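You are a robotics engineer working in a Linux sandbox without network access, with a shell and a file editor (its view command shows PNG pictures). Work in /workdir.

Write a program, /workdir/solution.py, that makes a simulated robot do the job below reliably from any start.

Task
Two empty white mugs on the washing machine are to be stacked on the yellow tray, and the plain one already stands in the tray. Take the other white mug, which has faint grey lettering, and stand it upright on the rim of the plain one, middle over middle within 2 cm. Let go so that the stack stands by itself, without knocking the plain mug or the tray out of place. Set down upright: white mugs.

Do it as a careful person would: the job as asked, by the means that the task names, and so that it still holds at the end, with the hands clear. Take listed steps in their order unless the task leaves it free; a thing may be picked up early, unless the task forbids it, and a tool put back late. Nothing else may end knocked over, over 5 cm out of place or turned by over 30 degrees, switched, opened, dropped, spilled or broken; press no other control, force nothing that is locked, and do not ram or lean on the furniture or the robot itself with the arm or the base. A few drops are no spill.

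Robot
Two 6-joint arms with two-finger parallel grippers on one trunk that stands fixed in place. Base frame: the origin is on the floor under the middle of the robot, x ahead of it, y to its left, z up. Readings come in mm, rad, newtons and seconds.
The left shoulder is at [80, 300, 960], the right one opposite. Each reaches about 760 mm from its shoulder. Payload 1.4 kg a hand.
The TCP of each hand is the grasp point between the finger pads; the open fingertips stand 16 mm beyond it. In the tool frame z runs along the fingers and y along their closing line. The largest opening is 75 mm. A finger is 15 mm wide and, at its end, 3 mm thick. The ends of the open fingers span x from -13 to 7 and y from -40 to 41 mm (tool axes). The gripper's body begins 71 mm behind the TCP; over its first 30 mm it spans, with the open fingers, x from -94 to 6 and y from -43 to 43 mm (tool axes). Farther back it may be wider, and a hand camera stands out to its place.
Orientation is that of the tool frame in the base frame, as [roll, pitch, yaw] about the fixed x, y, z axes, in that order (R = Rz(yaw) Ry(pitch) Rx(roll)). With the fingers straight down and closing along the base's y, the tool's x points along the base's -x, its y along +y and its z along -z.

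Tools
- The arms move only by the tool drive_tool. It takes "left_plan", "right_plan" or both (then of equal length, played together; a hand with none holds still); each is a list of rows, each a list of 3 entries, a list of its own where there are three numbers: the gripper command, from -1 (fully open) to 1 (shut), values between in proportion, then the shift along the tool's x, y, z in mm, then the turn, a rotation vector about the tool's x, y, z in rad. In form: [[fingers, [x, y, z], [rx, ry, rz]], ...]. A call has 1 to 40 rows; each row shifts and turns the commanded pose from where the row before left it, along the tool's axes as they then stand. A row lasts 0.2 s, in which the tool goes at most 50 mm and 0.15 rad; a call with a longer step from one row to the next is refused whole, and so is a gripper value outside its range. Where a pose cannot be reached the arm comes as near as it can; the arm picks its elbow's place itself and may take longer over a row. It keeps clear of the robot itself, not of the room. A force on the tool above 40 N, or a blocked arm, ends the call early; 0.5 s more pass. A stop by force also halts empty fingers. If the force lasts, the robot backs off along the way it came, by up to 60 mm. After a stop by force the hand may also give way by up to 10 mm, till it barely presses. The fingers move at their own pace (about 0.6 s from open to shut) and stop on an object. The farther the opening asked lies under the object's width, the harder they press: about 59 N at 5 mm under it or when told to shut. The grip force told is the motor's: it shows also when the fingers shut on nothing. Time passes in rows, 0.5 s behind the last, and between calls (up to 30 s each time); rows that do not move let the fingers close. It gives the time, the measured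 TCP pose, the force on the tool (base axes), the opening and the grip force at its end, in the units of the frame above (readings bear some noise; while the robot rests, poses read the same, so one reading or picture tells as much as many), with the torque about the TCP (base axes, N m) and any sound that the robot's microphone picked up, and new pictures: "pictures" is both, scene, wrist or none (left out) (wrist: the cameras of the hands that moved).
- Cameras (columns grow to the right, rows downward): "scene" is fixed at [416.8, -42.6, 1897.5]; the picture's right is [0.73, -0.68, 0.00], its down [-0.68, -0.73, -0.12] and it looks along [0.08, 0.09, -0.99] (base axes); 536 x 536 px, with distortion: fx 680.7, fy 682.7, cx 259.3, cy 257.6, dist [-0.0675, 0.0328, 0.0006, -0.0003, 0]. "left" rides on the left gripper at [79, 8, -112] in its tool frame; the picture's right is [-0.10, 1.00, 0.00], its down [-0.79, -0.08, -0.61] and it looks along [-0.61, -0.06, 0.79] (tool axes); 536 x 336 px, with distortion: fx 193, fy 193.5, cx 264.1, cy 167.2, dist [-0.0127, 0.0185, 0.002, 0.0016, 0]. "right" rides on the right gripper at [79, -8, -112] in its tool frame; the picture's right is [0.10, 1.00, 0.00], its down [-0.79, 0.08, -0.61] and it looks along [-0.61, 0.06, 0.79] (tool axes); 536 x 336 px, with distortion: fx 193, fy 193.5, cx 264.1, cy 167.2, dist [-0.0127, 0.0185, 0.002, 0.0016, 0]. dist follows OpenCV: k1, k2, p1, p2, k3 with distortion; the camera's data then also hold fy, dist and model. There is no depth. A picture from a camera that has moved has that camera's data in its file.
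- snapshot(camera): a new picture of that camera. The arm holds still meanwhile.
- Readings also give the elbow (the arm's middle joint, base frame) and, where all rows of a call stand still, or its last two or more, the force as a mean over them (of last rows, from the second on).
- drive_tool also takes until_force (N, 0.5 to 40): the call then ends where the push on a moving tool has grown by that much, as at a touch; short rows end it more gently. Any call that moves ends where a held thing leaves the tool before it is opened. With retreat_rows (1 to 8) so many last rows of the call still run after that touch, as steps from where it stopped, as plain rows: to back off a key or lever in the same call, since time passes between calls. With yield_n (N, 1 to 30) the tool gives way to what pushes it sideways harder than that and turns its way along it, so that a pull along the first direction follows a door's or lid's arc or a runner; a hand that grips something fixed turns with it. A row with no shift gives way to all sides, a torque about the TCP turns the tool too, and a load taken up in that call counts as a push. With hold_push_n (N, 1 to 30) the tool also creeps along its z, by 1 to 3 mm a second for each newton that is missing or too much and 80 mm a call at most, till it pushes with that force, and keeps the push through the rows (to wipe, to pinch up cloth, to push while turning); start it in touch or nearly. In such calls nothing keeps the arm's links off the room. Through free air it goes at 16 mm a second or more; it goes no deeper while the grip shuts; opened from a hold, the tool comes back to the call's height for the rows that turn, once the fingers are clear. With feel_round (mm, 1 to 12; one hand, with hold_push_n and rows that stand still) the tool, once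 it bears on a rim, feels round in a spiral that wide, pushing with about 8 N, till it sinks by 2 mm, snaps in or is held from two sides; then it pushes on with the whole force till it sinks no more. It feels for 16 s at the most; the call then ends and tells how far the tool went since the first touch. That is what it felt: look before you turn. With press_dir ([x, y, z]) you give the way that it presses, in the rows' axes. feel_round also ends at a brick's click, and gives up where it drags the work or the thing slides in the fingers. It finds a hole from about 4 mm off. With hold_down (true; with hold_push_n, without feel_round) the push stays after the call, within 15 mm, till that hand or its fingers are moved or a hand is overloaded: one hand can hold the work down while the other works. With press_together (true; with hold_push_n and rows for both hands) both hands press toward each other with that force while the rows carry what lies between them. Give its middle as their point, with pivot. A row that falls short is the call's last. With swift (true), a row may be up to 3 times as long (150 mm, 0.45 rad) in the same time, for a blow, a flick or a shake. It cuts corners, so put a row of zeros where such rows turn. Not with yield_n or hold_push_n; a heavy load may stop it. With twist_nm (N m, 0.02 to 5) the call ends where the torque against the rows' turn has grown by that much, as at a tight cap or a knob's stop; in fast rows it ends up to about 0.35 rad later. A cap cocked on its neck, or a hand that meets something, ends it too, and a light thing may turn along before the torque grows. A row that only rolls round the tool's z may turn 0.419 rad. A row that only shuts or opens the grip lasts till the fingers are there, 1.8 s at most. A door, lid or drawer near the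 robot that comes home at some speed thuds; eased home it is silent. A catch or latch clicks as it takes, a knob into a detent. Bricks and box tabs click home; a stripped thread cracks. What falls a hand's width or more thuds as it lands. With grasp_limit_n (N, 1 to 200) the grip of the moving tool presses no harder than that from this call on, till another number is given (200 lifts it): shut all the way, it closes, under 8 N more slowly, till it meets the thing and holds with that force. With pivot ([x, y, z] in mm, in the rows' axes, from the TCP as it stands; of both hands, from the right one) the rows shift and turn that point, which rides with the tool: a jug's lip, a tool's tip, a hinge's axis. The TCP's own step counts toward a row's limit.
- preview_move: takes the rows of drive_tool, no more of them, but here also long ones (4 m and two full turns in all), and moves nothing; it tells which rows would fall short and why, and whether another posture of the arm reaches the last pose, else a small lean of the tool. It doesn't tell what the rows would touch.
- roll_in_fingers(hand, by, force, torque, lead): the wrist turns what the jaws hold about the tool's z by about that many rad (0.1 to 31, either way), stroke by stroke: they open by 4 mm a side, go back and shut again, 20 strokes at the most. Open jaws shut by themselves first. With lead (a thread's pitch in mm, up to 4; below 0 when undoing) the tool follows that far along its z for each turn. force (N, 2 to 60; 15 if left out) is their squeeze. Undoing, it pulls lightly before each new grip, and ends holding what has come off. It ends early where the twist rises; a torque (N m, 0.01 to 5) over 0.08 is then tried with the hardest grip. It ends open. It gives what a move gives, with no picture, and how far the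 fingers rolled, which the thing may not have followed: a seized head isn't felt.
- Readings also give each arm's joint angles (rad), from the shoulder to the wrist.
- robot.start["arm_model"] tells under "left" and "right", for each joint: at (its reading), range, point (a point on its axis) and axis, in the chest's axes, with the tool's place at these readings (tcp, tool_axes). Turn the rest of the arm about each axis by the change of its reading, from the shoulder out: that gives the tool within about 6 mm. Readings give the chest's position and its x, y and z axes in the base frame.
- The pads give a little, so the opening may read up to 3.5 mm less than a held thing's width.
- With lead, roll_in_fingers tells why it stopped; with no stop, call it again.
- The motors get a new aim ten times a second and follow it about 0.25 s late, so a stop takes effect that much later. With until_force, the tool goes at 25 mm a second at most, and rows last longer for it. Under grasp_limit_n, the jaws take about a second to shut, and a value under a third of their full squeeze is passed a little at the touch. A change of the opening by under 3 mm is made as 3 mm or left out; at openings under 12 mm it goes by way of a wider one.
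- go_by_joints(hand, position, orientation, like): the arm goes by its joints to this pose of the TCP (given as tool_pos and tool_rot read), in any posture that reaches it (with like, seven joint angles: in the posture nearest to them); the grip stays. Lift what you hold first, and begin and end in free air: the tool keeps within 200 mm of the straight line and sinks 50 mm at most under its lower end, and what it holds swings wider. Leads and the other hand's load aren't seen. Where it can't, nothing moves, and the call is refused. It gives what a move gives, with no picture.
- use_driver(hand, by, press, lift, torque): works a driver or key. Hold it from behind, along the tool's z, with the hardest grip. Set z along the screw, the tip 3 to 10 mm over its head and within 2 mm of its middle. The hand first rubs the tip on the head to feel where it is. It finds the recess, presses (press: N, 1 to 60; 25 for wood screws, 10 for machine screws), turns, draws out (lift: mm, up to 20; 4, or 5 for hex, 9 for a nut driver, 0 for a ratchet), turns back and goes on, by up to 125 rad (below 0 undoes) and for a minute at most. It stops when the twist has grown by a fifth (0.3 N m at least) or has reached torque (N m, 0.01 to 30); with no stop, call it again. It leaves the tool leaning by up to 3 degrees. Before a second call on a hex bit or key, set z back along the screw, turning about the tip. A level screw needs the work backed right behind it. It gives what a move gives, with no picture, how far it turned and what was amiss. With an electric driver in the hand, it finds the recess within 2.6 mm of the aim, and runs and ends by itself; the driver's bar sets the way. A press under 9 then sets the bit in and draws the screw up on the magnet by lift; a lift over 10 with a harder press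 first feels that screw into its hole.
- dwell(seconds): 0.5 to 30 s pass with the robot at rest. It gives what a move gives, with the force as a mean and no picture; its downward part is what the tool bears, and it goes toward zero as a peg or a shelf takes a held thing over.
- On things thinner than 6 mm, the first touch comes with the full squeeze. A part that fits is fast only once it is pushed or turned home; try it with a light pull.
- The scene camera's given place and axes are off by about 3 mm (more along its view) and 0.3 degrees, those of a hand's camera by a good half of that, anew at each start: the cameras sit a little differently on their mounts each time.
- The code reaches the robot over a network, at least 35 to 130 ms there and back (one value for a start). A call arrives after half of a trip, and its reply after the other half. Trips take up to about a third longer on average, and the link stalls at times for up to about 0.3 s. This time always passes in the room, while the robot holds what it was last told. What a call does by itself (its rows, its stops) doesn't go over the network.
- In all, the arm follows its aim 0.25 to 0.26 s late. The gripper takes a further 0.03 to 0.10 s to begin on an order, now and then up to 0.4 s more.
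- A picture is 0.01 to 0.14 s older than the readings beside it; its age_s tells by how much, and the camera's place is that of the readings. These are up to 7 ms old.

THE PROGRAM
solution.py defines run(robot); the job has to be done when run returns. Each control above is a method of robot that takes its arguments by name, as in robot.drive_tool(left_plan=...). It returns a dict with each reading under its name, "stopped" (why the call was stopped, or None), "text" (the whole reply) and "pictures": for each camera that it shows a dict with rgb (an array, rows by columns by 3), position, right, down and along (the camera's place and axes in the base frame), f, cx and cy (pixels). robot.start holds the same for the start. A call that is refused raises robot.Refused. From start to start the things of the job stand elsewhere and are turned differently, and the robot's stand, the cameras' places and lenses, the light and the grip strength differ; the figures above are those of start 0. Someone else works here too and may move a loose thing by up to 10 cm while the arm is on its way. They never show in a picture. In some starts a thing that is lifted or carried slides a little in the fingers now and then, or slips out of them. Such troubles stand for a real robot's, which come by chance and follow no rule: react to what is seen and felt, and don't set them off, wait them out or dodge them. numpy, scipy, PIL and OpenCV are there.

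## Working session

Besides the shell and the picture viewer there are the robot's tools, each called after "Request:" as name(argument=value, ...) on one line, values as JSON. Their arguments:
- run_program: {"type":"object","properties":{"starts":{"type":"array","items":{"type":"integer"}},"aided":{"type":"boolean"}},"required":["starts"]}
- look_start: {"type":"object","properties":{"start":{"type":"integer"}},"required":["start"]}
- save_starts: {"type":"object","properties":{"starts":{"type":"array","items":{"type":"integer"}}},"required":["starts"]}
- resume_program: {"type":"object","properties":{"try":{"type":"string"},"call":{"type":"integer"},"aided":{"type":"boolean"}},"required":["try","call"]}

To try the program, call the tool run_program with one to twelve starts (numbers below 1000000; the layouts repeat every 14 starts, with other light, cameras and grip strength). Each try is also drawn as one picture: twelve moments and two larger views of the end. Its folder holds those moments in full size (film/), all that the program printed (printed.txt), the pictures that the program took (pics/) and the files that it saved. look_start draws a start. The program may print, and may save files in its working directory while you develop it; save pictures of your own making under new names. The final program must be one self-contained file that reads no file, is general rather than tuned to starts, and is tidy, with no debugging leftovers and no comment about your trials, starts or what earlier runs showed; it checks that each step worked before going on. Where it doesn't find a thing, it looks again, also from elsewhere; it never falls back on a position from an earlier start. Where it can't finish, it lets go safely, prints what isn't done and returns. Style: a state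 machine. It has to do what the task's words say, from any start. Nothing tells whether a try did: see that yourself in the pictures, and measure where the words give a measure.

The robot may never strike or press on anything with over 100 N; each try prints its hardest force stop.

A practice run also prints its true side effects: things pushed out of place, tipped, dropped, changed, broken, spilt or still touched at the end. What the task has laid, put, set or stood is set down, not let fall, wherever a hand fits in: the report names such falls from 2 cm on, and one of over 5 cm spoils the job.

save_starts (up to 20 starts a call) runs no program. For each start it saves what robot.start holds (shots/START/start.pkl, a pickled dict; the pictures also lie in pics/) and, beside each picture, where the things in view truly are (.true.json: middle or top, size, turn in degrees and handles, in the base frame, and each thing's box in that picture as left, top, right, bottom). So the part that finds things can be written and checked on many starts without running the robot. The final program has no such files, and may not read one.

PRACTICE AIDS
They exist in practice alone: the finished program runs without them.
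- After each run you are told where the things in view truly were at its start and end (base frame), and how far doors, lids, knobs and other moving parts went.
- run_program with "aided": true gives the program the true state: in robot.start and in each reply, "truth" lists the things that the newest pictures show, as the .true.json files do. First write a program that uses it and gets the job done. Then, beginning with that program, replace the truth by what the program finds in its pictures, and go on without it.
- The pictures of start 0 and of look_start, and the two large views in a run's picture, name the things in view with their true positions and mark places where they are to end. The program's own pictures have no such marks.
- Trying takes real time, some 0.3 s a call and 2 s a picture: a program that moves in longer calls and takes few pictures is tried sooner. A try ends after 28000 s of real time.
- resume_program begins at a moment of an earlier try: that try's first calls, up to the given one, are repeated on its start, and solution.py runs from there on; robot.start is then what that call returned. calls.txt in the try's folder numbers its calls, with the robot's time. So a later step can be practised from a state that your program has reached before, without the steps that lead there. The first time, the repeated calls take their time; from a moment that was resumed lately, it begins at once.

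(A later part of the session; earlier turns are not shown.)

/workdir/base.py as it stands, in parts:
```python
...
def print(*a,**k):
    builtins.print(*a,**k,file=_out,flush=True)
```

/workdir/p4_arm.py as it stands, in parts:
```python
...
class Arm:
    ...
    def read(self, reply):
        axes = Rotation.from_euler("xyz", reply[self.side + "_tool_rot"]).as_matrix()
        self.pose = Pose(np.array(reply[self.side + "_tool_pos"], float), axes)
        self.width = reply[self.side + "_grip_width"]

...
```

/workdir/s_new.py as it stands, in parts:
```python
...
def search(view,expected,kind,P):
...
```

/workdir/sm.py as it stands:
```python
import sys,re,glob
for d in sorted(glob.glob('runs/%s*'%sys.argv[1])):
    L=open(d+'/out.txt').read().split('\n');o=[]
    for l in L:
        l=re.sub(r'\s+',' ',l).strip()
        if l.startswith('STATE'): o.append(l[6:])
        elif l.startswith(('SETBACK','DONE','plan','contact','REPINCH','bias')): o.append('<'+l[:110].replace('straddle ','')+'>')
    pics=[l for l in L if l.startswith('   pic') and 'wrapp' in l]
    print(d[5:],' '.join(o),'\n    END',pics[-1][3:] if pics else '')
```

Request:
run_program(starts=[148,78,84,162], aided=true)

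```text
start 148: the program ran to its end; ended at 78 s after 55 calls; force stops 0; side effects: none; picture: runs/034_start148/film.png
truly, at the start (base frame, mm): wrapped mug blank middle [546.0, -137.0, 898.0], turned 90.0 degrees; plain mug middle [567.0, 80.0, 902.0], turned 90.0 degrees; washing machine start button middle [384.0, -255.0, 760.0], slid to -0.0 (shut 0.0, open 2.0); tumble dryer start button middle [364.0, 385.0, 760.0], slid to -0.0 (shut 0.0, open 2.0); washing machine soap drawer middle [467.0, 186.0, 770.0], slid to 0.0 (shut 0.0, open 200.0); washing machine power button middle [384.0, -150.0, 760.0], slid to -0.0 (shut 0.0, open 2.0); tumble dryer power button middle [364.0, 490.0, 760.0], slid to -0.0 (shut 0.0, open 2.0); finished work tray middle [550.0, 80.0, 865.0], turned -180.0 degrees; lint roller middle [520.0, 550.0, 876.0], turned 100.0 degrees; washing machine program dial middle [376.0, 5.0, 776.0], turned to -0.0 degrees (shut 0.0, open 315.0); laundry detergent middle [740.0, -120.0, 991.0], turned -90.0 degrees; fabric softener middle [760.0, 120.0, 981.0], turned -100.0 degrees
truly, at the end (base frame, mm): wrapped mug blank middle [565.0, 82.0, 999.0], turned 99.0 degrees; plain mug middle [567.0, 80.0, 902.0], turned 90.0 degrees; washing machine start button middle [384.0, -255.0, 760.0], slid to -0.0 (shut 0.0, open 2.0); washing machine soap drawer middle [467.0, 186.0, 770.0], slid to 0.0 (shut 0.0, open 200.0); washing machine power button middle [384.0, -150.0, 760.0], slid to -0.0 (shut 0.0, open 2.0); finished work tray middle [550.0, 80.0, 865.0], turned -180.0 degrees; lint roller middle [520.0, 550.0, 876.0], turned 100.0 degrees; washing machine program dial middle [376.0, 5.0, 776.0], turned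 to -0.0 degrees (shut 0.0, open 315.0)
truly, parts that move: washing machine start button slides from 0 (shut) to 2 (open) mm: -0 at the start, -0 to -0 on the way, -0 at the end; tumble dryer start button slides from 0 (shut) to 2 (open) mm: -0 at the start, -0 to -0 on the way, -0 at the end; washing machine soap drawer slides from 0 (shut) to 200 (open) mm: 0 at the start, 0 to 0 on the way, 0 at the end; washing machine power button slides from 0 (shut) to 2 (open) mm: -0 at the start, -0 to -0 on the way, -0 at the end; tumble dryer power button slides from 0 (shut) to 2 (open) mm: -0 at the start, -0 to -0 on the way, -0 at the end; washing machine program dial turns from 0 (shut) to 315 (open) degrees: -0 at the start, -0 to -0 on the way, -0 at the end
Done: the mug stands on the plain one, 2 mm from its middle.

start 78: the program ran to its end; ended at 181 s after 129 calls; force stops 0; side effects: none; picture: runs/034_start78/film.png
truly, at the start (base frame, mm): wrapped mug blank middle [546.0, -137.0, 898.0], turned 90.0 degrees; plain mug middle [567.0, 80.0, 902.0], turned 90.0 degrees; washing machine start button middle [384.0, -255.0, 760.0], slid to -0.0 (shut 0.0, open 2.0); tumble dryer start button middle [364.0, 385.0, 760.0], slid to -0.0 (shut 0.0, open 2.0); washing machine soap drawer middle [467.0, 186.0, 770.0], slid to 0.0 (shut 0.0, open 200.0); washing machine power button middle [384.0, -150.0, 760.0], slid to -0.0 (shut 0.0, open 2.0); tumble dryer power button middle [364.0, 490.0, 760.0], slid to -0.0 (shut 0.0, open 2.0); finished work tray middle [550.0, 80.0, 865.0], turned -180.0 degrees; washing machine program dial middle [376.0, 5.0, 776.0], turned to -0.0 degrees (shut 0.0, open 315.0); lint roller middle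 [520.0, 550.0, 876.0], turned 100.0 degrees; laundry detergent middle [740.0, -120.0, 991.0], turned -90.0 degrees; fabric softener middle [760.0, 120.0, 981.0], turned -100.0 degrees
truly, at the end (base frame, mm): wrapped mug blank middle [574.0, 81.0, 999.0], turned 97.0 degrees; plain mug middle [567.0, 80.0, 902.0], turned 90.0 degrees; washing machine start button middle [384.0, -255.0, 760.0], slid to -0.0 (shut 0.0, open 2.0); washing machine soap drawer middle [467.0, 186.0, 770.0], slid to 0.0 (shut 0.0, open 200.0); washing machine power button middle [384.0, -150.0, 760.0], slid to -0.0 (shut 0.0, open 2.0); lint roller middle [520.0, 550.0, 876.0], turned 100.0 degrees; finished work tray middle [550.0, 80.0, 865.0], turned -180.0 degrees; washing machine program dial middle [376.0, 5.0, 776.0], turned to -0.0 degrees (shut 0.0, open 315.0)
truly, parts that move: washing machine start button slides from 0 (shut) to 2 (open) mm: -0 at the start, -0 to -0 on the way, -0 at the end; tumble dryer start button slides from 0 (shut) to 2 (open) mm: -0 at the start, -0 to -0 on the way, -0 at the end; washing machine soap drawer slides from 0 (shut) to 200 (open) mm: 0 at the start, 0 to 0 on the way, 0 at the end; washing machine power button slides from 0 (shut) to 2 (open) mm: -0 at the start, -0 to -0 on the way, -0 at the end; tumble dryer power button slides from 0 (shut) to 2 (open) mm: -0 at the start, -0 to -0 on the way, -0 at the end; washing machine program dial turns from 0 (shut) to 315 (open) degrees: -0 at the start, -0 to -0 on the way, -0 at the end
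Setback: the mug slid too far in the fingers as it was raised
Setback: the arm halted (stopped in row 2 (left hand): the arm was blocked; the commanded pose is now the measured one)
Done: the mug stands on the plain one, 8 mm from its middle.

start 84: the program ran to its end; ended at 120 s after 70 calls; force stops 0; side effects: mug blank tipped; mug blank was dropped, not set down; picture: runs/034_start84/film.png
truly, at the start (base frame, mm): wrapped mug blank middle [582.0, -97.0, 898.0], turned 90.0 degrees; plain mug middle [617.0, 130.0, 902.0], turned 90.0 degrees; washing machine start button middle [434.0, -205.0, 760.0], slid to -0.0 (shut 0.0, open 2.0); washing machine soap drawer middle [517.0, 236.0, 770.0], slid to 0.0 (shut 0.0, open 200.0); tumble dryer start button middle [414.0, 435.0, 760.0], slid to -0.0 (shut 0.0, open 2.0); washing machine power button middle [434.0, -100.0, 760.0], slid to -0.0 (shut 0.0, open 2.0); finished work tray middle [600.0, 130.0, 865.0], turned -180.0 degrees; washing machine program dial middle [426.0, 55.0, 776.0], turned to -0.0 degrees (shut 0.0, open 315.0); tumble dryer power button middle [414.0, 540.0, 760.0], slid to -0.0 (shut 0.0, open 2.0); lint roller middle [570.0, 600.0, 876.0], turned 100.0 degrees; fabric softener middle [810.0, 170.0, 981.0], turned -100.0 degrees
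truly, at the end (base frame, mm): wrapped mug blank middle [609.0, -23.0, 898.0], turned 117.0 degrees; plain mug middle [617.0, 131.0, 902.0], turned 90.0 degrees; washing machine start button middle [434.0, -205.0, 760.0], slid to -0.0 (shut 0.0, open 2.0); washing machine soap drawer middle [517.0, 236.0, 770.0], slid to 0.0 (shut 0.0, open 200.0); washing machine power button middle [434.0, -100.0, 760.0], slid to -0.0 (shut 0.0, open 2.0); washing machine program dial middle [426.0, 55.0, 776.0], turned to -0.0 degrees (shut 0.0, open 315.0); finished work tray middle [600.0, 132.0, 865.0], turned -180.0 degrees; lint roller middle [570.0, 600.0, 876.0], turned 100.0 degrees
truly, parts that move: washing machine start button slides from 0 (shut) to 2 (open) mm: -0 at the start, -0 to -0 on the way, -0 at the end; washing machine soap drawer slides from 0 (shut) to 200 (open) mm: 0 at the start, 0 to 0 on the way, 0 at the end; tumble dryer start button slides from 0 (shut) to 2 (open) mm: -0 at the start, -0 to -0 on the way, -0 at the end; washing machine power button slides from 0 (shut) to 2 (open) mm: -0 at the start, -0 to -0 on the way, -0 at the end; washing machine program dial turns from 0 (shut) to 315 (open) degrees: -0 at the start, -0 to -0 on the way, -0 at the end; tumble dryer power button slides from 0 (shut) to 2 (open) mm: -0 at the start, -0 to -0 on the way, -0 at the end; tumble dryer program dial turns from 0 (shut) to 315 (open) degrees: -0 at the start, -0 to -0 on the way, -0 at the end
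Setback: the mug was lost from its place as the fingers came down
Setback: the arm halted (stopped in row 8 (left hand): the held thing left the tool; the commanded pose is now the measured one)
Setback: the arm halted (stopped in row 5 (left hand): the held thing left the tool; the commanded pose is now the measured one)
Setback: the two mugs were not both found standing upright
Setback: the two mugs were not both found standing upright
Setback: the two mugs were not both found standing upright
Not done: the lettered mug does not stand on the middle of the plain one. Last setback: the two mugs were not both found standing upright.

start 162: the program ran to its end; ended at 296 s after 225 calls; force stops 0; side effects: none; picture: runs/034_start162/film.png
truly, at the start (base frame, mm): wrapped mug blank middle [546.0, -137.0, 898.0], turned 90.0 degrees; plain mug middle [567.0, 80.0, 902.0], turned 90.0 degrees; washing machine start button middle [384.0, -255.0, 760.0], slid to -0.0 (shut 0.0, open 2.0); tumble dryer start button middle [364.0, 385.0, 760.0], slid to -0.0 (shut 0.0, open 2.0); washing machine soap drawer middle [467.0, 186.0, 770.0], slid to 0.0 (shut 0.0, open 200.0); washing machine power button middle [384.0, -150.0, 760.0], slid to -0.0 (shut 0.0, open 2.0); tumble dryer power button middle [364.0, 490.0, 760.0], slid to -0.0 (shut 0.0, open 2.0); finished work tray middle [550.0, 80.0, 865.0], turned -180.0 degrees; washing machine program dial middle [376.0, 5.0, 776.0], turned to -0.0 degrees (shut 0.0, open 315.0); lint roller middle [520.0, 550.0, 876.0], turned 100.0 degrees; laundry detergent middle [740.0, -120.0, 991.0], turned -90.0 degrees; fabric softener middle [760.0, 120.0, 981.0], turned -100.0 degrees
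truly, at the end (base frame, mm): wrapped mug blank middle [562.0, 95.0, 999.0], turned 148.0 degrees; plain mug middle [567.0, 82.0, 902.0], turned 90.0 degrees; tumble dryer start button middle [364.0, 385.0, 760.0], slid to -0.0 (shut 0.0, open 2.0); washing machine start button middle [384.0, -255.0, 760.0], slid to -0.0 (shut 0.0, open 2.0); washing machine soap drawer middle [467.0, 186.0, 770.0], slid to 0.0 (shut 0.0, open 200.0); washing machine power button middle [384.0, -150.0, 760.0], slid to -0.0 (shut 0.0, open 2.0); lint roller middle [520.0, 550.0, 876.0], turned 100.0 degrees; finished work tray middle [550.0, 84.0, 865.0], turned -180.0 degrees; washing machine program dial middle [376.0, 5.0, 776.0], turned to -0.0 degrees (shut 0.0, open 315.0)
truly, parts that move: washing machine start button slides from 0 (shut) to 2 (open) mm: -0 at the start, -0 to -0 on the way, -0 at the end; tumble dryer start button slides from 0 (shut) to 2 (open) mm: -0 at the start, -0 to -0 on the way, -0 at the end; washing machine soap drawer slides from 0 (shut) to 200 (open) mm: 0 at the start, 0 to 0 on the way, 0 at the end; washing machine power button slides from 0 (shut) to 2 (open) mm: -0 at the start, -0 to -0 on the way, -0 at the end; tumble dryer power button slides from 0 (shut) to 2 (open) mm: -0 at the start, -0 to -0 on the way, -0 at the end; washing machine program dial turns from 0 (shut) to 315 (open) degrees: -0 at the start, -0 to -0 on the way, -0 at the end
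Setback: the arm halted (stopped in row 7 (left hand): the held thing left the tool; the commanded pose is now the measured one)
Setback: the arm halted (stopped in row 6 (left hand): the held thing left the tool; the commanded pose is now the measured one)
Setback: the mug slid too far in the fingers as it was lifted
Setback: the arm halted (stopped in row 5 (left hand): the held thing left the tool; the commanded pose is now the measured one)
Setback: the arm halted (stopped in row 9 (left hand): the held thing left the tool; the commanded pose is now the measured one)
Done: the mug stands on the plain one, 3 mm from its middle.
```

```bash
cd /workdir && python3 sm.py 034; grep -v "lost \|fit hand\|straddle miss" runs/034_start84/out.txt | cut -c1-190 | sed -n '18,150p'
```

```text
034_start148 clear_view survey plan <plan handle 0 [550.7 82.2 951. ] left 1 [ 39. -29.3 -29.6]> approach straddle <bias [ 4.4 29.2 -41.7] [-5.2 9.7]> pinch lift carry align lower <contact gap -6.8> release withdraw survey inspect <DONE 1.9417619536113093> 
    END pic 15 scene  wrapp [548 79 951] yaw 9 tilt 0 plain [550 80 854] yaw 0 tilt 0
034_start162 clear_view survey plan <plan handle 0 [548.7 82.3 951. ] left 1 [ 39. -29.3 -19.7]> approach straddle <bias [ 4.3 26.5 -40.5] [-4.1 8.2]> pinch lift <SETBACK the arm halted (stopped in row 7 (left hand): the held thing left the tool; the commanded pose is now > withdraw survey plan <plan handle 15 [548.7 82.3 951. ] left 1 [ 39. -15.9 -19.7]> approach straddle <bias [ 1.5 28.7 -37.6] [-4.4 7.5]> pinch lift <SETBACK the arm halted (stopped in row 6 (left hand): the held thing left the tool; the commanded pose is now > withdraw survey plan <plan handle 24 [ 521. -110.4 850. ] right -1 [56. 16.4 -2.3]> approach straddle <bias [-1.6 4. -2.3]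 [ 0.8 -1. ]> pinch lift <SETBACK the mug slid too far in the fingers as it was lifted> put_back lower release withdraw survey plan <plan handle 9 [ 515.1 -115.3 850. ] right 1 [56. 20.6 16.8]> approach straddle <bias [-0.9 2.9 -0.1] [ 1.4 -1. ]> pinch lift carry align lower release withdraw survey plan <plan handle 6 [548.7 82.3 951. ] left 1 [ 42. -28.6 -9.7]> approach straddle <bias [ 3.8 27.2 -39.5] [-4.2 7.7]> pinch lift carry <SETBACK the arm halted (stopped in row 5 (left hand): the held thing left the tool; the commanded pose is now > withdraw survey plan <plan handle 24 [548.7 82.3 951. ] left 1 [42. -4.3 -9.7]> approach straddle <bias [ 0.6 27.9 -34.6] [-4.7 7.7]> pinch lift <SETBACK the arm halted (stopped in row 9 (left hand): the held thing left the tool; the commanded pose is now > withdraw survey plan <plan handle 15 [548.6 83. 951. ] left 1 [ 42. -14.9 -9.6]> approach straddle <bias [ 1.4 27.2 -36.5] [-3.9 7.5]> pinch <REPINCH 8.4 34.5> straddle <bias [ -3.8 35.1 -35.6] [-3.9 7.6]> pinch lift carry align lower <contact gap -0.4> release withdraw survey inspect <DONE 2.6672014260911245> 
    END pic 62 scene  wrapp [553 81 951] yaw 58 tilt 0 plain [550 82 854] yaw 0 tilt 0
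034_start78 clear_view survey plan <plan handle 0 [549.5 84.8 951. ] left 1 [ 39. -29.2 -29.4]> approach straddle <bias [ 8.4 27.2 -41. ] [-4.6 8.5]> pinch lift carry <SETBACK the mug slid too far in the fingers as it was raised> put_back lower <SETBACK the arm halted (stopped in row 2 (left hand): the arm was blocked; the commanded pose is now the measu> put_back lower release withdraw survey plan <plan handle 21 [ 499.4 -142.2 850. ] right -1 [56. 13.6 -5.2]> approach straddle <bias [2.2 5. 1.6] [ 0.8 -1. ]> pinch lift carry align lower release withdraw survey plan <plan handle 0 [549.5 84.8 951. ] left 1 [ 39. -31.4 -29.4]> approach straddle <bias [ 10.4 30.1 -40.3] [-3.5 7.9]> pinch lift carry align lower <contact gap -3.2> release withdraw survey inspect <DONE 7.749460013166204> 
    END pic 34 scene  wrapp [557 79 951] yaw 7 tilt 0 plain [550 80 854] yaw 0 tilt 0
034_start84 clear_view survey plan <plan handle -3 [600.8 139.4 951. ] left 1 [ 33. -34. -22.4]> approach straddle <SETBACK the mug was lost from its place as the fingers came down> withdraw survey plan <plan handle 3 [600.9 139.5 951. ] left 1 [ 33. -34.7 -22.4]> approach straddle <bias [ -0.6 25.4 -23.8] [-5.2 1. ]> pinch lift <SETBACK the arm halted (stopped in row 8 (left hand): the held thing left the tool; the commanded pose is now > withdraw survey plan <plan handle 9 [600.8 139.4 951. ] left 1 [ 33. -24. -22.4]> approach straddle <bias [ -3. 26.1 -24.4] [-4.6 1.8]> pinch lift carry <SETBACK the arm halted (stopped in row 5 (left hand): the held thing left the tool; the commanded pose is now > withdraw survey look_around <SETBACK the two mugs were not both found standing upright> withdraw survey look_around <SETBACK the two mugs were not both found standing upright> withdraw survey look_around <SETBACK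 the two mugs were not both found standing upright> give_up 
    END pic 24 right  wrapp [594 -31 850] yaw 27 tilt 54 plain [600 131 854] yaw 0 tilt 0
STATE survey
   pic 3 scene  wrapp [505 -65 850] yaw 4 tilt 0 plain [600 130 854] yaw 0 tilt 0
   survey [602.  139.8 850. ] [504.7 -57.6 850. ]
STATE plan
   plan handle 3 [600.9 139.5 951. ] left 1 [ 33.  -34.7 -22.4]
STATE approach
   mv l 26.3 [ 487.8    3.  1032.6] lag [ 0.1 -2.7 -8.7] [ 0.3  0.7 -0.5] F [ 1.6 -0.1  2.4] w 44.0 slack 118  
   pic 4 left  wrapp [505 -65 850] yaw 4 tilt 0 plain [600 130 854] yaw 0 tilt 0
STATE straddle
   mv l 29.0 [ 509.2  -45.1 1011.7] lag [ 4.2 -1.4 -2.1] [ 0.5 -0.4  0.2] F [-5.1 -0.  -1.5] w 44.0 slack 104  
   mv l 30.1 [ 513.1  -47.5 1017.5] lag [ 3.7 -0.6 -1.3] [ 0.1 -0.3  0. ] F [-5.  -0.1 -0.5] w 44.0 slack 102  
   pic 5 left  wrapp [505 -65 850] yaw 4 tilt 0 plain [600 130 854] yaw 0 tilt 0
   mv l 32.3 [521.8 -52.8 987.3] lag [ 0.9  0.  -7.6] [-0.1  0.7 -0.2] F [-3.   0.5  0.3] w 44.0 slack 110  
   mv l 33.4 [521.4 -51.7 982.6] lag [-0.9  0.1 -9.1] [-0.1  1.1 -0.1] F [-2.6 -0.6  1.5] w 44.0 slack 112  
   pic 6 left  wrapp [505 -65 850] yaw 4 tilt 0 plain [600 130 854] yaw 0 tilt 0
   mv l 35.4 [522.2 -53.7 963.2] lag [ 0.2  0.9 -4.1] [0.6 0.9 0. ] F [-5.1  0.6 -0.9] w 44.0 slack 104  
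   mv l 36.5 [523.2 -53.  965.6] lag [ 0.8  0.5 -1.5] [ 0.6  0.4 -0.2] F [-5.5  0.1 -1.4] w 44.0 slack 102  
   mv l 37.5 [523.7 -53.  967.4] lag [ 1.1 -0.2 -0.7] [ 0.1 -0.  -0.2] F [-3.2  0.4 -0.9] w 44.0 slack 102  
   pic 7 left  wrapp [505 -65 850] yaw 4 tilt 0 plain [600 130 854] yaw 0 tilt 0
   bias [ -0.6  25.4 -23.8] [-5.2  1. ]
STATE pinch
   mv l 39.4 [523.5 -54.1 967.8] lag [ 0.6  0.8 -1.1] [ 0.3  0.1 -0. ] F [-3.  -0.2  0. ] w 5.2 slack 102  
   pic 8 left  wrapp [511 -71 852] yaw 12 tilt 2 plain [600 130 854] yaw 0 tilt 0
   held [ -0.2 -36.9   7.5] [-4.2  1.9] depth 6.3
STATE lift
   mv l 43.9 [ 562.2  -80.8 1047.5] lag [ 3.7  1.7 -4.8] [ 0.   1.3 -0. ] F [ 1.2 -0.5  0.8] w 0.0 slack 39 stopped in row 8 (left hand): the held thing left the tool; the commanded pose is 
SETBACK the arm halted (stopped in row 8 (left hand): the held thing left the tool; the commanded pose is now the measured one)
STATE withdraw
   mv l 47.4 [ 311.1  330.6 1004.6] lag [-1.4 -0.5  0.5] [-0.2  0.  -0. ] F [-1.  -1.1 -0.6] w 43.8 slack 158  
STATE survey
   pic 9 scene  wrapp [529 -73 850] yaw 9 tilt 0 plain [600 130 854] yaw 0 tilt 0
   survey [602.  139.7 850. ] [529.4 -65.3 850. ]
STATE plan
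   plan handle 9 [600.8 139.4 951. ] left 1 [ 33.  -24.  -22.4]
STATE approach
   mv l 52.9 [ 501.   -11.4 1030.9] lag [ 0.6 -0.7 -7. ] [ 0.4  0.3 -0. ] F [3.1 0.5 2.8] w 43.8 slack 99  
   pic 10 left  wrapp [529 -73 850] yaw 9 tilt 0 plain [600 130 854] yaw 0 tilt 0
STATE straddle
   mv l 57.0 [ 526.8  -48.3 1013.2] lag [ 3.2 -1.5 -0.8] [ 0.6 -0.3 -0. ] F [-5.3  0.9 -1.9] w 43.8 slack 83  
   mv l 58.2 [ 529.8  -51.6 1020.7] lag [ 1.5 -1.5 -2. ] [0.5 0.1 0. ] F [-5.   0.2 -2.1] w 43.8 slack 80  
   pic 11 left  wrapp [529 -73 850] yaw 9 tilt 0 plain [600 130 854] yaw 0 tilt 0
   mv l 60.5 [538.1 -56.2 986.8] lag [ 0.6 -0.7 -7.7] [ 0.1  0.3 -0.1] F [-0.5 -0.3  1.5] w 43.8 slack 92  
   mv l 61.6 [537.6 -55.1 980.4] lag [ 0.7 -0.6 -7. ] [-0.2  0.2 -0.3] F [ 0.6 -0.7  2.1] w 43.8 slack 95  
   pic 12 left  wrapp [529 -73 850] yaw 9 tilt 0 plain [600 130 854] yaw 0 tilt 0
   mv l 65.3 [543.4 -59.  965.9] lag [ 1.   0.7 -5. ] [ 0.1  0.8 -0. ] F [-2.7  0.5 -0.1] w 43.8 slack 81  
   mv l 66.2 [543.6 -58.  965.9] lag [ 1.8  1.1 -3. ] [0.3 0.4 0.1] F [-5.7  0.3 -0.8] w 43.8 slack 78  
   mv l 67.2 [544.5 -57.9 968.1] lag [ 1.8  0.9 -3.1] [0.4 0.2 0.1] F [-6.4 -0.5 -0.8] w 43.8 slack 78  
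   pic 13 left  wrapp [529 -73 850] yaw 9 tilt 0 plain [600 130 854] yaw 0 tilt 0
   bias [ -3.   26.1 -24.4] [-4.6  1.8]
STATE pinch
   mv l 71.1 [544.8 -58.4 968.2] lag [ 1.3  1.1 -3.2] [0.4 0.3 0.2] F [-2.8  0.3 -1. ] w 5.2 slack 78  
   pic 14 left  wrapp [538 -81 852] yaw 21 tilt 2 plain [600 130 854] yaw 0 tilt 0
   held [  3.1 -37.    6.5] [-3.6  2.6] depth 4.6
STATE lift
   mv l 74.8 [ 555.9  -69.4 1017.4] lag [ 9.6 -2.6 23.6] [-0.2 -4.2  0.3] F [-8.   1.3 -5. ] w 5.0 slack 39  
   pic 15 left  wrapp [550 -89 898] yaw 20 tilt 1 plain [600 130 854] yaw 0 tilt 0
   held [ -0.8 -36.4   6.9] [-6.4  3.1] depth 5.0
STATE carry
   mv l 78.1 [ 556.6  -75.8 1081.4] lag [-2.9 -2.  47.4] [ 1.2 -3.7  0.1] F [ 1.8 -0.1  1.6] w 0.0 slack 17 stopped in row 5 (left hand): the held thing left the tool; the commanded pose is 
SETBACK the arm halted (stopped in row 5 (left hand): the held thing left the tool; the commanded pose is now the measured one)
STATE withdraw
   mv l 79.7 [ 510.5  -56.7 1074.1] lag [-0.1 -0.1 11.8] [-0.4 -1.8  0.4] F [8.8 0.5 3.4] w 0.0 slack 63  
   mv l 83.0 [ 311.1  330.4 1019.3] lag [-1.4 -0.5 -2.4] [-0.8 -0.2  0. ] F [ 2.1 -0.9  1.5] w 43.5 slack 154  
STATE survey
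   pic 16 scene  wrapp [594 -31 850] yaw 27 tilt 54 plain [600 131 854] yaw 0 tilt 0
   survey [602.1 140.4 850. ] None
STATE look_around
   mv l 86.6 [ 318.9  227.1 1115.5] lag [ 0.  -2.3  2.2] [-0.3 -0.9 -0.5] F [-0.7  0.7 -2.3] w 43.5 slack 103  
   pic 17 left  wrapp [594 -31 850] yaw 27 tilt 54 plain [600 131 854] yaw 0 tilt 0
   mv l 88.7 [ 308.5  327.8 1011.6] lag [ 1.6 -0.4 -4.3] [-0.3 -0.1  0.6] F [ 2.2 -1.2  3.2] w 43.5 slack 159  
   around [array([624. , 114.8, 899.3]), None] [array([624. , 114.8, 899.3])]
   mv r 91.5 [ 319.9 -225.9 1117.2] lag [-2.4  0.5  2.4] [ 0.4 -0.   0.9] F [-2.4  0.3 -3.8] w 75.0 slack 100  
   pic 18 right  wrapp [594 -31 850] yaw 27 tilt 54 plain [600 131 854] yaw 0 tilt 0
   mv r 93.5 [ 309.4 -327.7 1009.5] lag [-1.7 -1.8 -2. ] [ 0.1  0.5 -0.1] F [-0.1  0.5  1.1] w 75.0 slack 157  
   around [None, None] []
SETBACK the two mugs were not both found standing upright
STATE withdraw
   mv l 95.3 [ 310.1  329.3 1005.6] lag [ 1.3  0.3 -4.8] [-0.2 -0.   0.7] F [-0.4 -1.3  1.2] w 43.5 slack 161  
STATE survey
   pic 19 scene  wrapp [594 -31 850] yaw 27 tilt 54 plain [600 131 854] yaw 0 tilt 0
   survey [602.1 140.5 850. ] None
STATE look_around
   mv l 99.0 [ 322.2  226.2 1086.6] lag [-0.6 -1.6  3.7] [-0.3 -1.3 -0.7] F [-1.5  0.3 -3.1] w 43.5 slack 127  
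   pic 20 left  wrapp [594 -31 850] yaw 27 tilt 54 plain [600 131 854] yaw 0 tilt 0
   mv l 101.1 [ 308.1  327.7 1012.4] lag [ 1.3  0.3 -3.6] [-0.1  0.   0.7] F [-1.  -1.   0.9] w 43.5 slack 159  
   around [None, None] []
   mv r 103.9 [ 321.4 -227.9 1088.6] lag [-2.5  1.3  4.5] [ 0.3 -0.4  0.8] F [ 1.9 -0.3  0.7] w 75.0 slack 123  
   pic 21 right  wrapp [594 -31 850] yaw 27 tilt 54 plain [600 131 854] yaw 0 tilt 0
   mv r 106.0 [ 307.7 -326.8 1012.2] lag [ 0.  -1.7 -2.6] [-0.1  0.6 -0.3] F [0.1 0.5 0.8] w 75.0 slack 157  
   around [None, None] []
SETBACK the two mugs were not both found standing upright
STATE withdraw
   mv l 107.8 [ 309.9  329.6 1005.4] lag [ 1.3  0.7 -3.9] [-0.2  0.1  0.7] F [ 0.7 -0.6  1.2] w 43.5 slack 160  
STATE survey
   pic 22 scene  wrapp [594 -31 850] yaw 27 tilt 54 plain [600 131 854] yaw 0 tilt 0
   survey [602.1 140.5 850. ] None
STATE look_around
   mv l 111.3 [ 318.8  227.7 1062.9] lag [ 3.  -1.8  3.3] [-0.2 -1.9 -0.3] F [1.4 0.6 0.4] w 43.5 slack 149  
   pic 23 left  wrapp [594 -31 850] yaw 27 tilt 54 plain [600 131 854] yaw 0 tilt 0
   mv l 113.4 [ 313.8  328.5 1011.8] lag [-0.8  0.1 -3.4] [-0.2  0.3  0.6] F [-1.3 -0.2 -1.2] w 43.5 slack 159  
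   around [None, None] []
   mv r 116.1 [ 319.6 -227.  1061.5] lag [0.7 0.1 6. ] [ 0.2 -1.1  0.7] F [-0.2 -1.  -1.7] w 75.0 slack 146  
   pic 24 right  wrapp [594 -31 850] yaw 27 tilt 54 plain [600 131 854] yaw 0 tilt 0
   mv r 118.1 [ 314.9 -329.1 1013.4] lag [-4.2 -1.5 -2.3] [-0.1  1.2 -0.1] F [0.  0.7 0.9] w 75.0 slack 156  
   around [None, None] []
SETBACK the two mugs were not both found standing upright
STATE give_up
   mv l 120.0 [ 310.6  329.9 1006.3] lag [-1.6  0.2 -4.6] [-0.4  0.8  0.8] F [-0.3  0.   2.2] w 43.5 slack 160  
```

View /workdir/runs/034_start84/film.png

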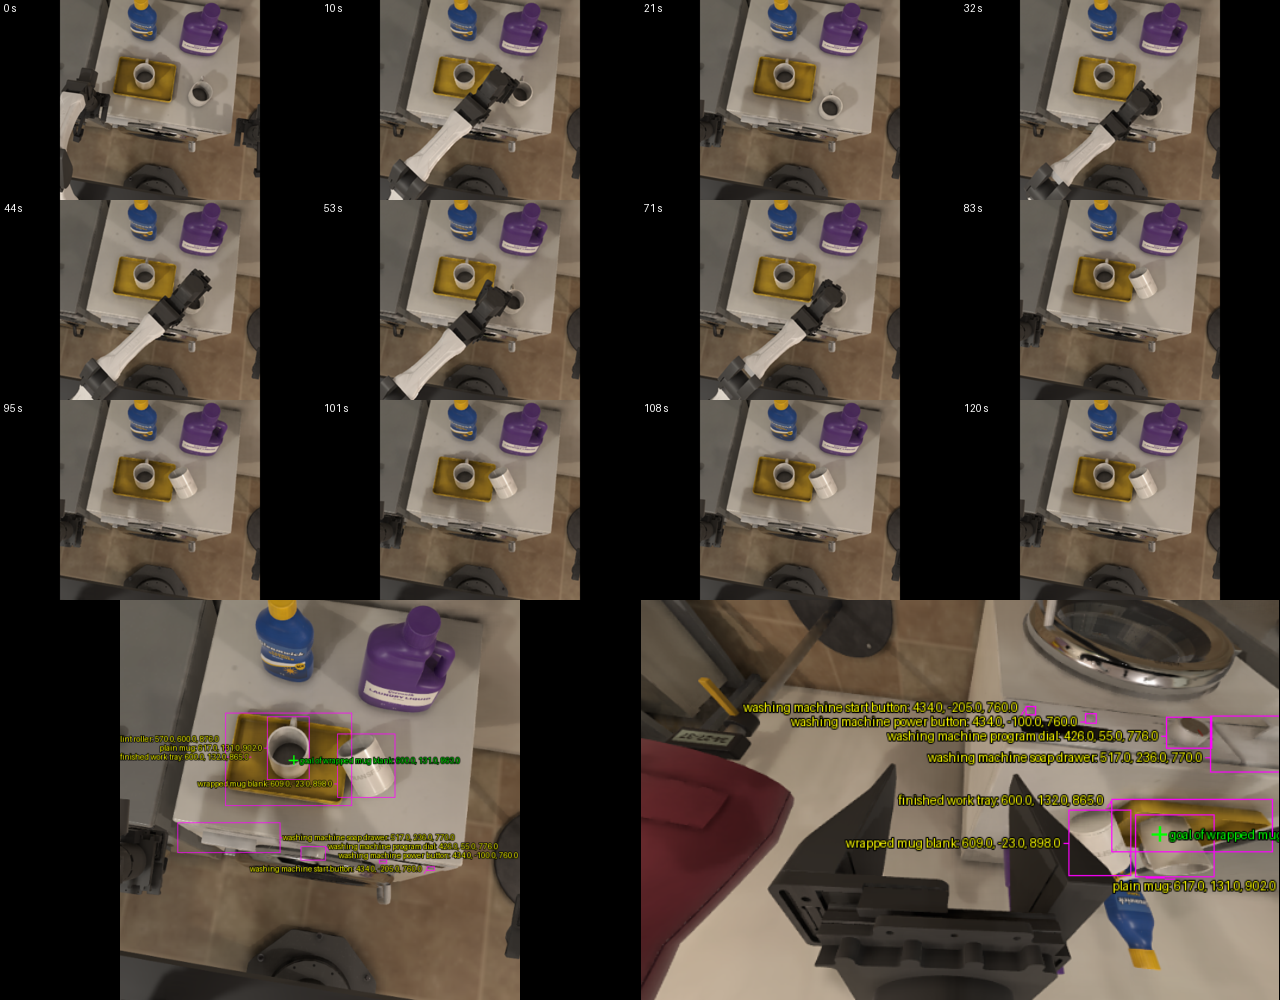

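```bash
cd /workdir && cat st2.py; cat > st8.py <<'E'
import glob,re,sys
import numpy as np
rows=[]
for f in sorted(glob.glob('runs/0*/out.txt')):
    b=int(f[5:8])
    if b<int(sys.argv[1]): continue
    start=int(re.search(r'start(\d+)',f).group(1))
    L=open(f).read().split('\n')
    pitch=None
    for i,l in enumerate(L):
        m=re.search(r'plan handle.*\] (left|right) (-?1) \[\s*([\d.]+)',l)
        if m: side,sg,pitch=m.group(1),m.group(2),float(m.group(3))
        if l.startswith('STATE lift'):
            # pinch values
            k=i-1
            while not L[k].startswith('STATE pinch'): k-=1
            seg=L[k:i]
            w=[float(re.search(r' w ([\d.]+)',s).group(1)) for s in seg if ' mv ' in s][-1]
            d=[float(re.search(r'depth (-?[\d.]+)',s).group(1)) for s in seg if 'depth' in s][-1]
            j=i+1; st='lift'; ev='ok'; ds=[]; ws=[]
            while j<len(L) and not L[j].startswith('STATE release') and not L[j].startswith('SETBACK'):
                if L[j].startswith('STATE'): st=L[j][6:]
                m=re.search(r'depth (-?[\d.]+)',L[j])
                if m: ds.append(float(m.group(1)))
                m=re.search(r' w ([\d.]+)',L[j])
                if m: ws.append(float(m.group(1)))
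                j+=1
            if j<len(L) and L[j].startswith('SETBACK'):
                ev=('OUT ' if 'left the tool' in L[j] else 'slid ' if 'slid' in L[j] else 'other ')+st
            rows.append((start,b,side,pitch,w,d,min(ds+[d]),min(ws+[w]),ev))
rows.sort(key=lambda r:(r[0],r[1]))
slip={r[0] for r in rows if r[8]!='ok' or r[4]-r[7]>0.7}
for r in rows:
    if r[0] in slip: print(r)
print(len({r[0] for r in rows}),len(slip))
E
python3 st8.py 24
```

```text
import glob,re
for d in sorted(glob.glob('runs/0*')):
    try: L=open(d+'/out.txt').read().split('\n')
    except: continue
    if int(d[5:8])<22: continue
    st=None;o=[];plan='';w=''
    for l in L:
        l=re.sub(r'\s+',' ',l).strip()
        if l.startswith('STATE'):
            st=l[6:]
            if st=='pinch': o.append('\n    %s:'%plan)
        elif l.startswith('plan'): plan=l.split('[')[-1].split()[0]
        elif l.startswith('held'):
            lean=re.findall(r'\[([^\]]*)\]',l)[1].split()
            o.append('%s%.0f/%.0f/%s'%(st[0],float(l.split('depth')[-1]),float(lean[0]),w))
        elif l.startswith('mv'):
            m=re.search(r' w ([\d.]+)',l); w=m.group(1)
            if 'held thing left' in l: o.append('**SLIP %s %s**'%(st,re.search(r'row \d+',l).group(0)))
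    print(d[5:],' '.join(o))
(4, 26, 'left', 56.0, 6.1, 19.5, 16.2, 5.5, 'other lower')
(4, 26, 'left', 56.0, 6.8, 22.4, 8.1, 5.1, 'ok')
(8, 26, 'left', 39.0, 6.3, 4.4, 4.4, 6.3, 'other lower')
(8, 26, 'left', 39.0, 6.9, 7.9, 7.9, 6.9, 'ok')
(11, 26, 'left', 36.0, 6.5, 5.9, 5.9, 0.0, 'OUT lift')
(11, 26, 'left', 36.0, 6.7, 7.5, 7.5, 0.0, 'OUT lift')
(11, 26, 'left', 36.0, 6.3, 6.3, 6.3, 6.3, 'other lower')
(11, 26, 'left', 36.0, 6.1, 4.2, 1.6, 5.5, 'ok')
(13, 26, 'left', 50.0, 6.6, 16.5, 14.5, 5.9, 'other lower')
(13, 26, 'right', 56.0, 6.3, 20.2, 20.2, 6.3, 'ok')
(13, 26, 'left', 46.0, 6.3, 12.9, 12.5, 6.3, 'ok')
(57, 24, 'right', 56.0, 5.2, 21.5, 21.5, 2.0, 'slid lift')
(57, 24, 'right', 56.0, 4.4, 19.6, 19.6, 4.4, 'ok')
(57, 24, 'left', 42.0, 6.8, 10.4, 8.8, 6.4, 'ok')
(57, 25, 'left', 42.0, 7.2, 11.6, 11.6, 0.0, 'OUT lift')
(57, 25, 'left', 46.0, 6.8, 13.9, 12.9, 6.8, 'ok')
(57, 31, 'right', 56.0, 6.8, 22.1, 21.1, 6.0, 'ok')
(57, 31, 'right', 56.0, 6.4, 22.8, 22.4, 6.4, 'ok')
(57, 31, 'right', 30.0, 6.4, 6.7, 6.7, 0.0, 'OUT lift')
(57, 31, 'right', 30.0, 5.6, 4.0, 2.5, 3.2, 'ok')
(57, 32, 'right', 56.0, 6.4, 22.0, 19.9, 5.6, 'ok')
(57, 32, 'left', 46.0, 6.8, 13.4, 12.9, 6.4, 'ok')
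(58, 24, 'right', 30.0, 7.3, 5.9, 5.7, 7.0, 'ok')
(58, 25, 'right', 56.0, 5.2, 21.3, 17.2, 4.2, 'ok')
(58, 25, 'left', 50.0, 5.9, 18.1, 16.3, 4.5, 'ok')
(58, 26, 'right', 56.0, 5.2, 19.8, 17.6, 4.5, 'ok')
(58, 26, 'left', 50.0, 5.9, 18.4, 17.8, 5.9, 'other lower')
(58, 26, 'left', 50.0, 5.9, 15.9, 15.9, 4.9, 'ok')
(59, 24, 'left', 42.0, 7.1, 11.1, 11.1, 0.0, 'OUT lift')
(59, 24, 'left', 39.0, 6.5, 6.6, 4.1, 5.4, 'ok')
(67, 24, 'left', 36.0, 7.4, 7.7, -6.4, 3.9, 'other align')
(67, 24, 'left', 42.0, 5.3, 10.4, 10.0, 5.3, 'ok')
(67, 25, 'left', 36.0, 5.3, 3.2, 3.2, 0.0, 'OUT lift')
(67, 25, 'left', 36.0, 6.0, 7.3, 7.1, 6.0, 'ok')
(67, 26, 'left', 36.0, 7.1, 7.2, 6.6, 6.2, 'other lower')
(67, 26, 'left', 36.0, 7.1, 7.7, 5.1, 6.2, 'ok')
(73, 27, 'left', 42.0, 5.7, 10.5, 10.4, 5.7, 'ok')
(73, 28, 'left', 39.0, 6.1, 8.9, 8.9, 6.1, 'other carry')
(73, 28, 'left', 42.0, 6.5, 13.7, 12.2, 6.5, 'other carry')
(73, 28, 'left', 42.0, 6.5, 10.0, 10.0, 6.5, 'ok')
(74, 27, 'left', 50.0, 6.6, 17.0, -6.2, 1.4, 'slid lift')
(74, 27, 'right', 56.0, 6.4, 21.0, 20.6, 6.4, 'ok')
(74, 27, 'left', 46.0, 6.8, 14.2, 4.5, 5.0, 'ok')
(74, 31, 'left', 50.0, 7.1, 18.6, 18.6, 0.0, 'OUT lift')
(74, 31, 'left', 50.0, 6.2, 15.3, 15.3, 6.2, 'ok')
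(75, 27, 'right', 56.0, 5.8, 21.2, 21.2, 0.0, 'OUT carry')
(75, 27, 'left', 46.0, 6.1, 15.4, 14.1, 5.4, 'ok')
(75, 31, 'right', 56.0, 4.5, 20.3, 20.2, 3.8, 'ok')
(75, 31, 'left', 50.0, 6.4, 17.6, 17.4, 0.0, 'OUT carry')
(75, 31, 'left', 50.0, 6.4, 17.9, 17.8, 6.4, 'ok')
(76, 27, 'right', 33.0, 5.0, 4.3, 4.2, 5.0, 'ok')
(76, 28, 'right', 56.0, 5.0, 20.0, 18.8, 5.0, 'other carry')
(76, 28, 'right', 56.0, 5.9, 21.0, 21.0, 5.9, 'ok')
(76, 28, 'left', 56.0, 5.9, 19.0, 18.8, 5.9, 'other carry')
(76, 28, 'left', 56.0, 4.6, 18.7, 18.2, 4.6, 'ok')
(78, 27, 'left', 39.0, 6.5, 7.0, 7.0, 6.5, 'ok')
(78, 28, 'left', 39.0, 7.8, 11.7, 11.4, 7.6, 'other carry')
(78, 28, 'left', 36.0, 6.8, 7.3, 7.3, 6.8, 'other carry')
(78, 28, 'left', 36.0, 7.2, 8.2, 7.4, 7.0, 'ok')
(78, 33, 'left', 39.0, 7.6, 10.1, 9.9, 7.4, 'ok')
(78, 34, 'left', 39.0, 6.5, 8.7, 3.1, 6.5, 'slid carry')
(78, 34, 'right', 56.0, 6.8, 21.0, 21.0, 6.8, 'ok')
(78, 34, 'left', 39.0, 6.7, 9.5, 8.9, 6.7, 'ok')
(79, 27, 'left', 50.0, 6.7, 18.1, 18.0, 6.7, 'ok')
(79, 28, 'left', 50.0, 6.7, 16.5, 16.5, 0.0, 'OUT lift')
(79, 28, 'left', 50.0, 7.0, 16.5, 15.4, 6.2, 'other carry')
(79, 28, 'left', 50.0, 7.3, 16.4, 15.7, 6.4, 'other carry')
(79, 28, 'left', 50.0, 6.4, 15.3, 15.3, 0.0, 'OUT lift')
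(79, 29, 'left', 50.0, 7.0, 16.5, 16.5, 0.0, 'OUT lift')
(79, 29, 'left', 50.0, 6.4, 16.8, 16.8, 0.0, 'OUT lift')
(79, 29, 'left', 50.0, 6.7, 18.9, 17.9, 6.7, 'ok')
(80, 27, 'left', 42.0, 6.9, 11.7, 11.7, 0.0, 'OUT lift')
(80, 27, 'left', 42.0, 6.6, 12.5, 8.5, 5.1, 'ok')
(82, 29, 'left', 50.0, 7.0, 18.7, -6.0, 1.8, 'slid lift')
(82, 29, 'left', 50.0, 6.5, 15.5, 2.5, 0.0, 'OUT carry')
(82, 30, 'left', 50.0, 6.6, 17.5, 17.0, 0.0, 'OUT carry')
(82, 30, 'left', 50.0, 5.1, 15.4, 15.4, 5.0, 'ok')
(82, 31, 'left', 50.0, 6.5, 15.2, 15.2, 0.0, 'OUT lift')
(82, 31, 'left', 50.0, 7.0, 17.8, 17.5, 6.3, 'ok')
(84, 27, 'left', 33.0, 6.4, 5.1, 5.1, 0.0, 'OUT lift')
(84, 27, 'left', 33.0, 7.0, 7.1, 5.0, 6.4, 'ok')
(84, 28, 'left', 33.0, 7.1, 7.5, 7.5, 7.1, 'other carry')
(84, 28, 'left', 33.0, 6.4, 3.1, 2.8, 6.4, 'other carry')
(84, 28, 'left', 33.0, 6.6, 3.7, 3.7, 0.0, 'OUT lift')
(84, 28, 'left', 33.0, 6.2, 4.9, 4.9, 0.0, 'OUT lift')
(84, 28, 'left', 30.0, 7.1, 6.6, 5.0, 5.7, 'other align')
(84, 28, 'left', 33.0, 6.9, 4.6, 2.3, 5.9, 'ok')
(84, 33, 'left', 33.0, 5.7, 4.4, 4.4, 5.6, 'ok')
(84, 34, 'left', 33.0, 5.2, 6.3, 6.3, 0.0, 'OUT lift')
(84, 34, 'left', 33.0, 5.2, 4.6, 4.6, 0.0, 'OUT carry')
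(96, 29, 'left', 50.0, 6.2, 16.2, 15.5, 0.0, 'OUT carry')
(96, 29, 'left', 50.0, 6.5, 16.5, 16.1, 6.2, 'ok')
(110, 29, 'left', 56.0, 6.2, 21.9, 21.9, 0.0, 'OUT lift')
(110, 29, 'left', 56.0, 5.3, 19.1, 17.6, 4.8, 'ok')
(122, 30, 'left', 39.0, 7.3, 10.3, 9.9, 6.6, 'ok')
(140, 31, 'right', 46.0, 5.5, 13.7, 13.7, 0.0, 'OUT lift')
(140, 31, 'right', 46.0, 5.1, 12.8, 12.8, 0.0, 'OUT lift')
(140, 32, 'left', 33.0, 6.9, 7.8, 7.8, 0.0, 'OUT lift')
(140, 32, 'left', 33.0, 6.8, 6.2, 6.2, 0.0, 'OUT lift')
(140, 32, 'left', 33.0, 6.5, 5.0, 4.3, 6.4, 'ok')
(140, 33, 'right', 56.0, 4.5, 18.9, 18.9, 4.5, 'ok')
(140, 33, 'left', 33.0, 6.6, 5.0, 1.7, 5.6, 'ok')
(142, 31, 'right', 56.0, 5.0, 21.4, 21.0, 5.0, 'ok')
(142, 31, 'left', 56.0, 6.5, 18.6, 18.6, 0.0, 'OUT lift')
(142, 31, 'right', 56.0, 6.0, 17.1, 15.9, 5.5, 'ok')
(142, 31, 'left', 46.0, 6.7, 15.0, 12.1, 6.0, 'ok')
(148, 32, 'right', 56.0, 5.7, 21.3, 21.1, 5.6, 'ok')
(148, 32, 'left', 39.0, 6.2, 10.4, 9.3, 6.2, 'ok')
(148, 33, 'left', 39.0, 6.6, 7.6, 7.2, 6.6, 'other carry')
(148, 33, 'left', 36.0, 7.1, 9.1, 9.1, 7.0, 'ok')
(148, 34, 'left', 39.0, 6.4, 7.9, 4.2, 6.3, 'ok')
(151, 32, 'left', 36.0, 7.5, 10.6, 10.6, 6.6, 'ok')
(156, 32, 'right', 56.0, 5.1, 19.9, 17.5, 4.4, 'ok')
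(156, 32, 'left', 50.0, 6.4, 16.8, 15.2, 6.0, 'ok')
(156, 33, 'right', 56.0, 6.7, 20.5, 19.2, 6.2, 'ok')
(156, 33, 'left', 50.0, 6.4, 16.9, 15.7, 4.8, 'ok')
(162, 34, 'left', 39.0, 6.8, 10.5, 10.5, 0.0, 'OUT lift')
(162, 34, 'left', 39.0, 6.2, 6.6, 6.6, 0.0, 'OUT lift')
(162, 34, 'right', 56.0, 6.2, 20.7, 2.5, 4.0, 'slid lift')
(162, 34, 'right', 56.0, 6.2, 20.9, 20.9, 6.2, 'ok')
(162, 34, 'left', 42.0, 7.1, 12.4, 12.4, 0.0, 'OUT carry')
(162, 34, 'left', 42.0, 6.8, 12.4, 12.4, 0.0, 'OUT lift')
(162, 34, 'left', 42.0, 5.9, 6.2, 5.6, 5.9, 'ok')
52 26
```

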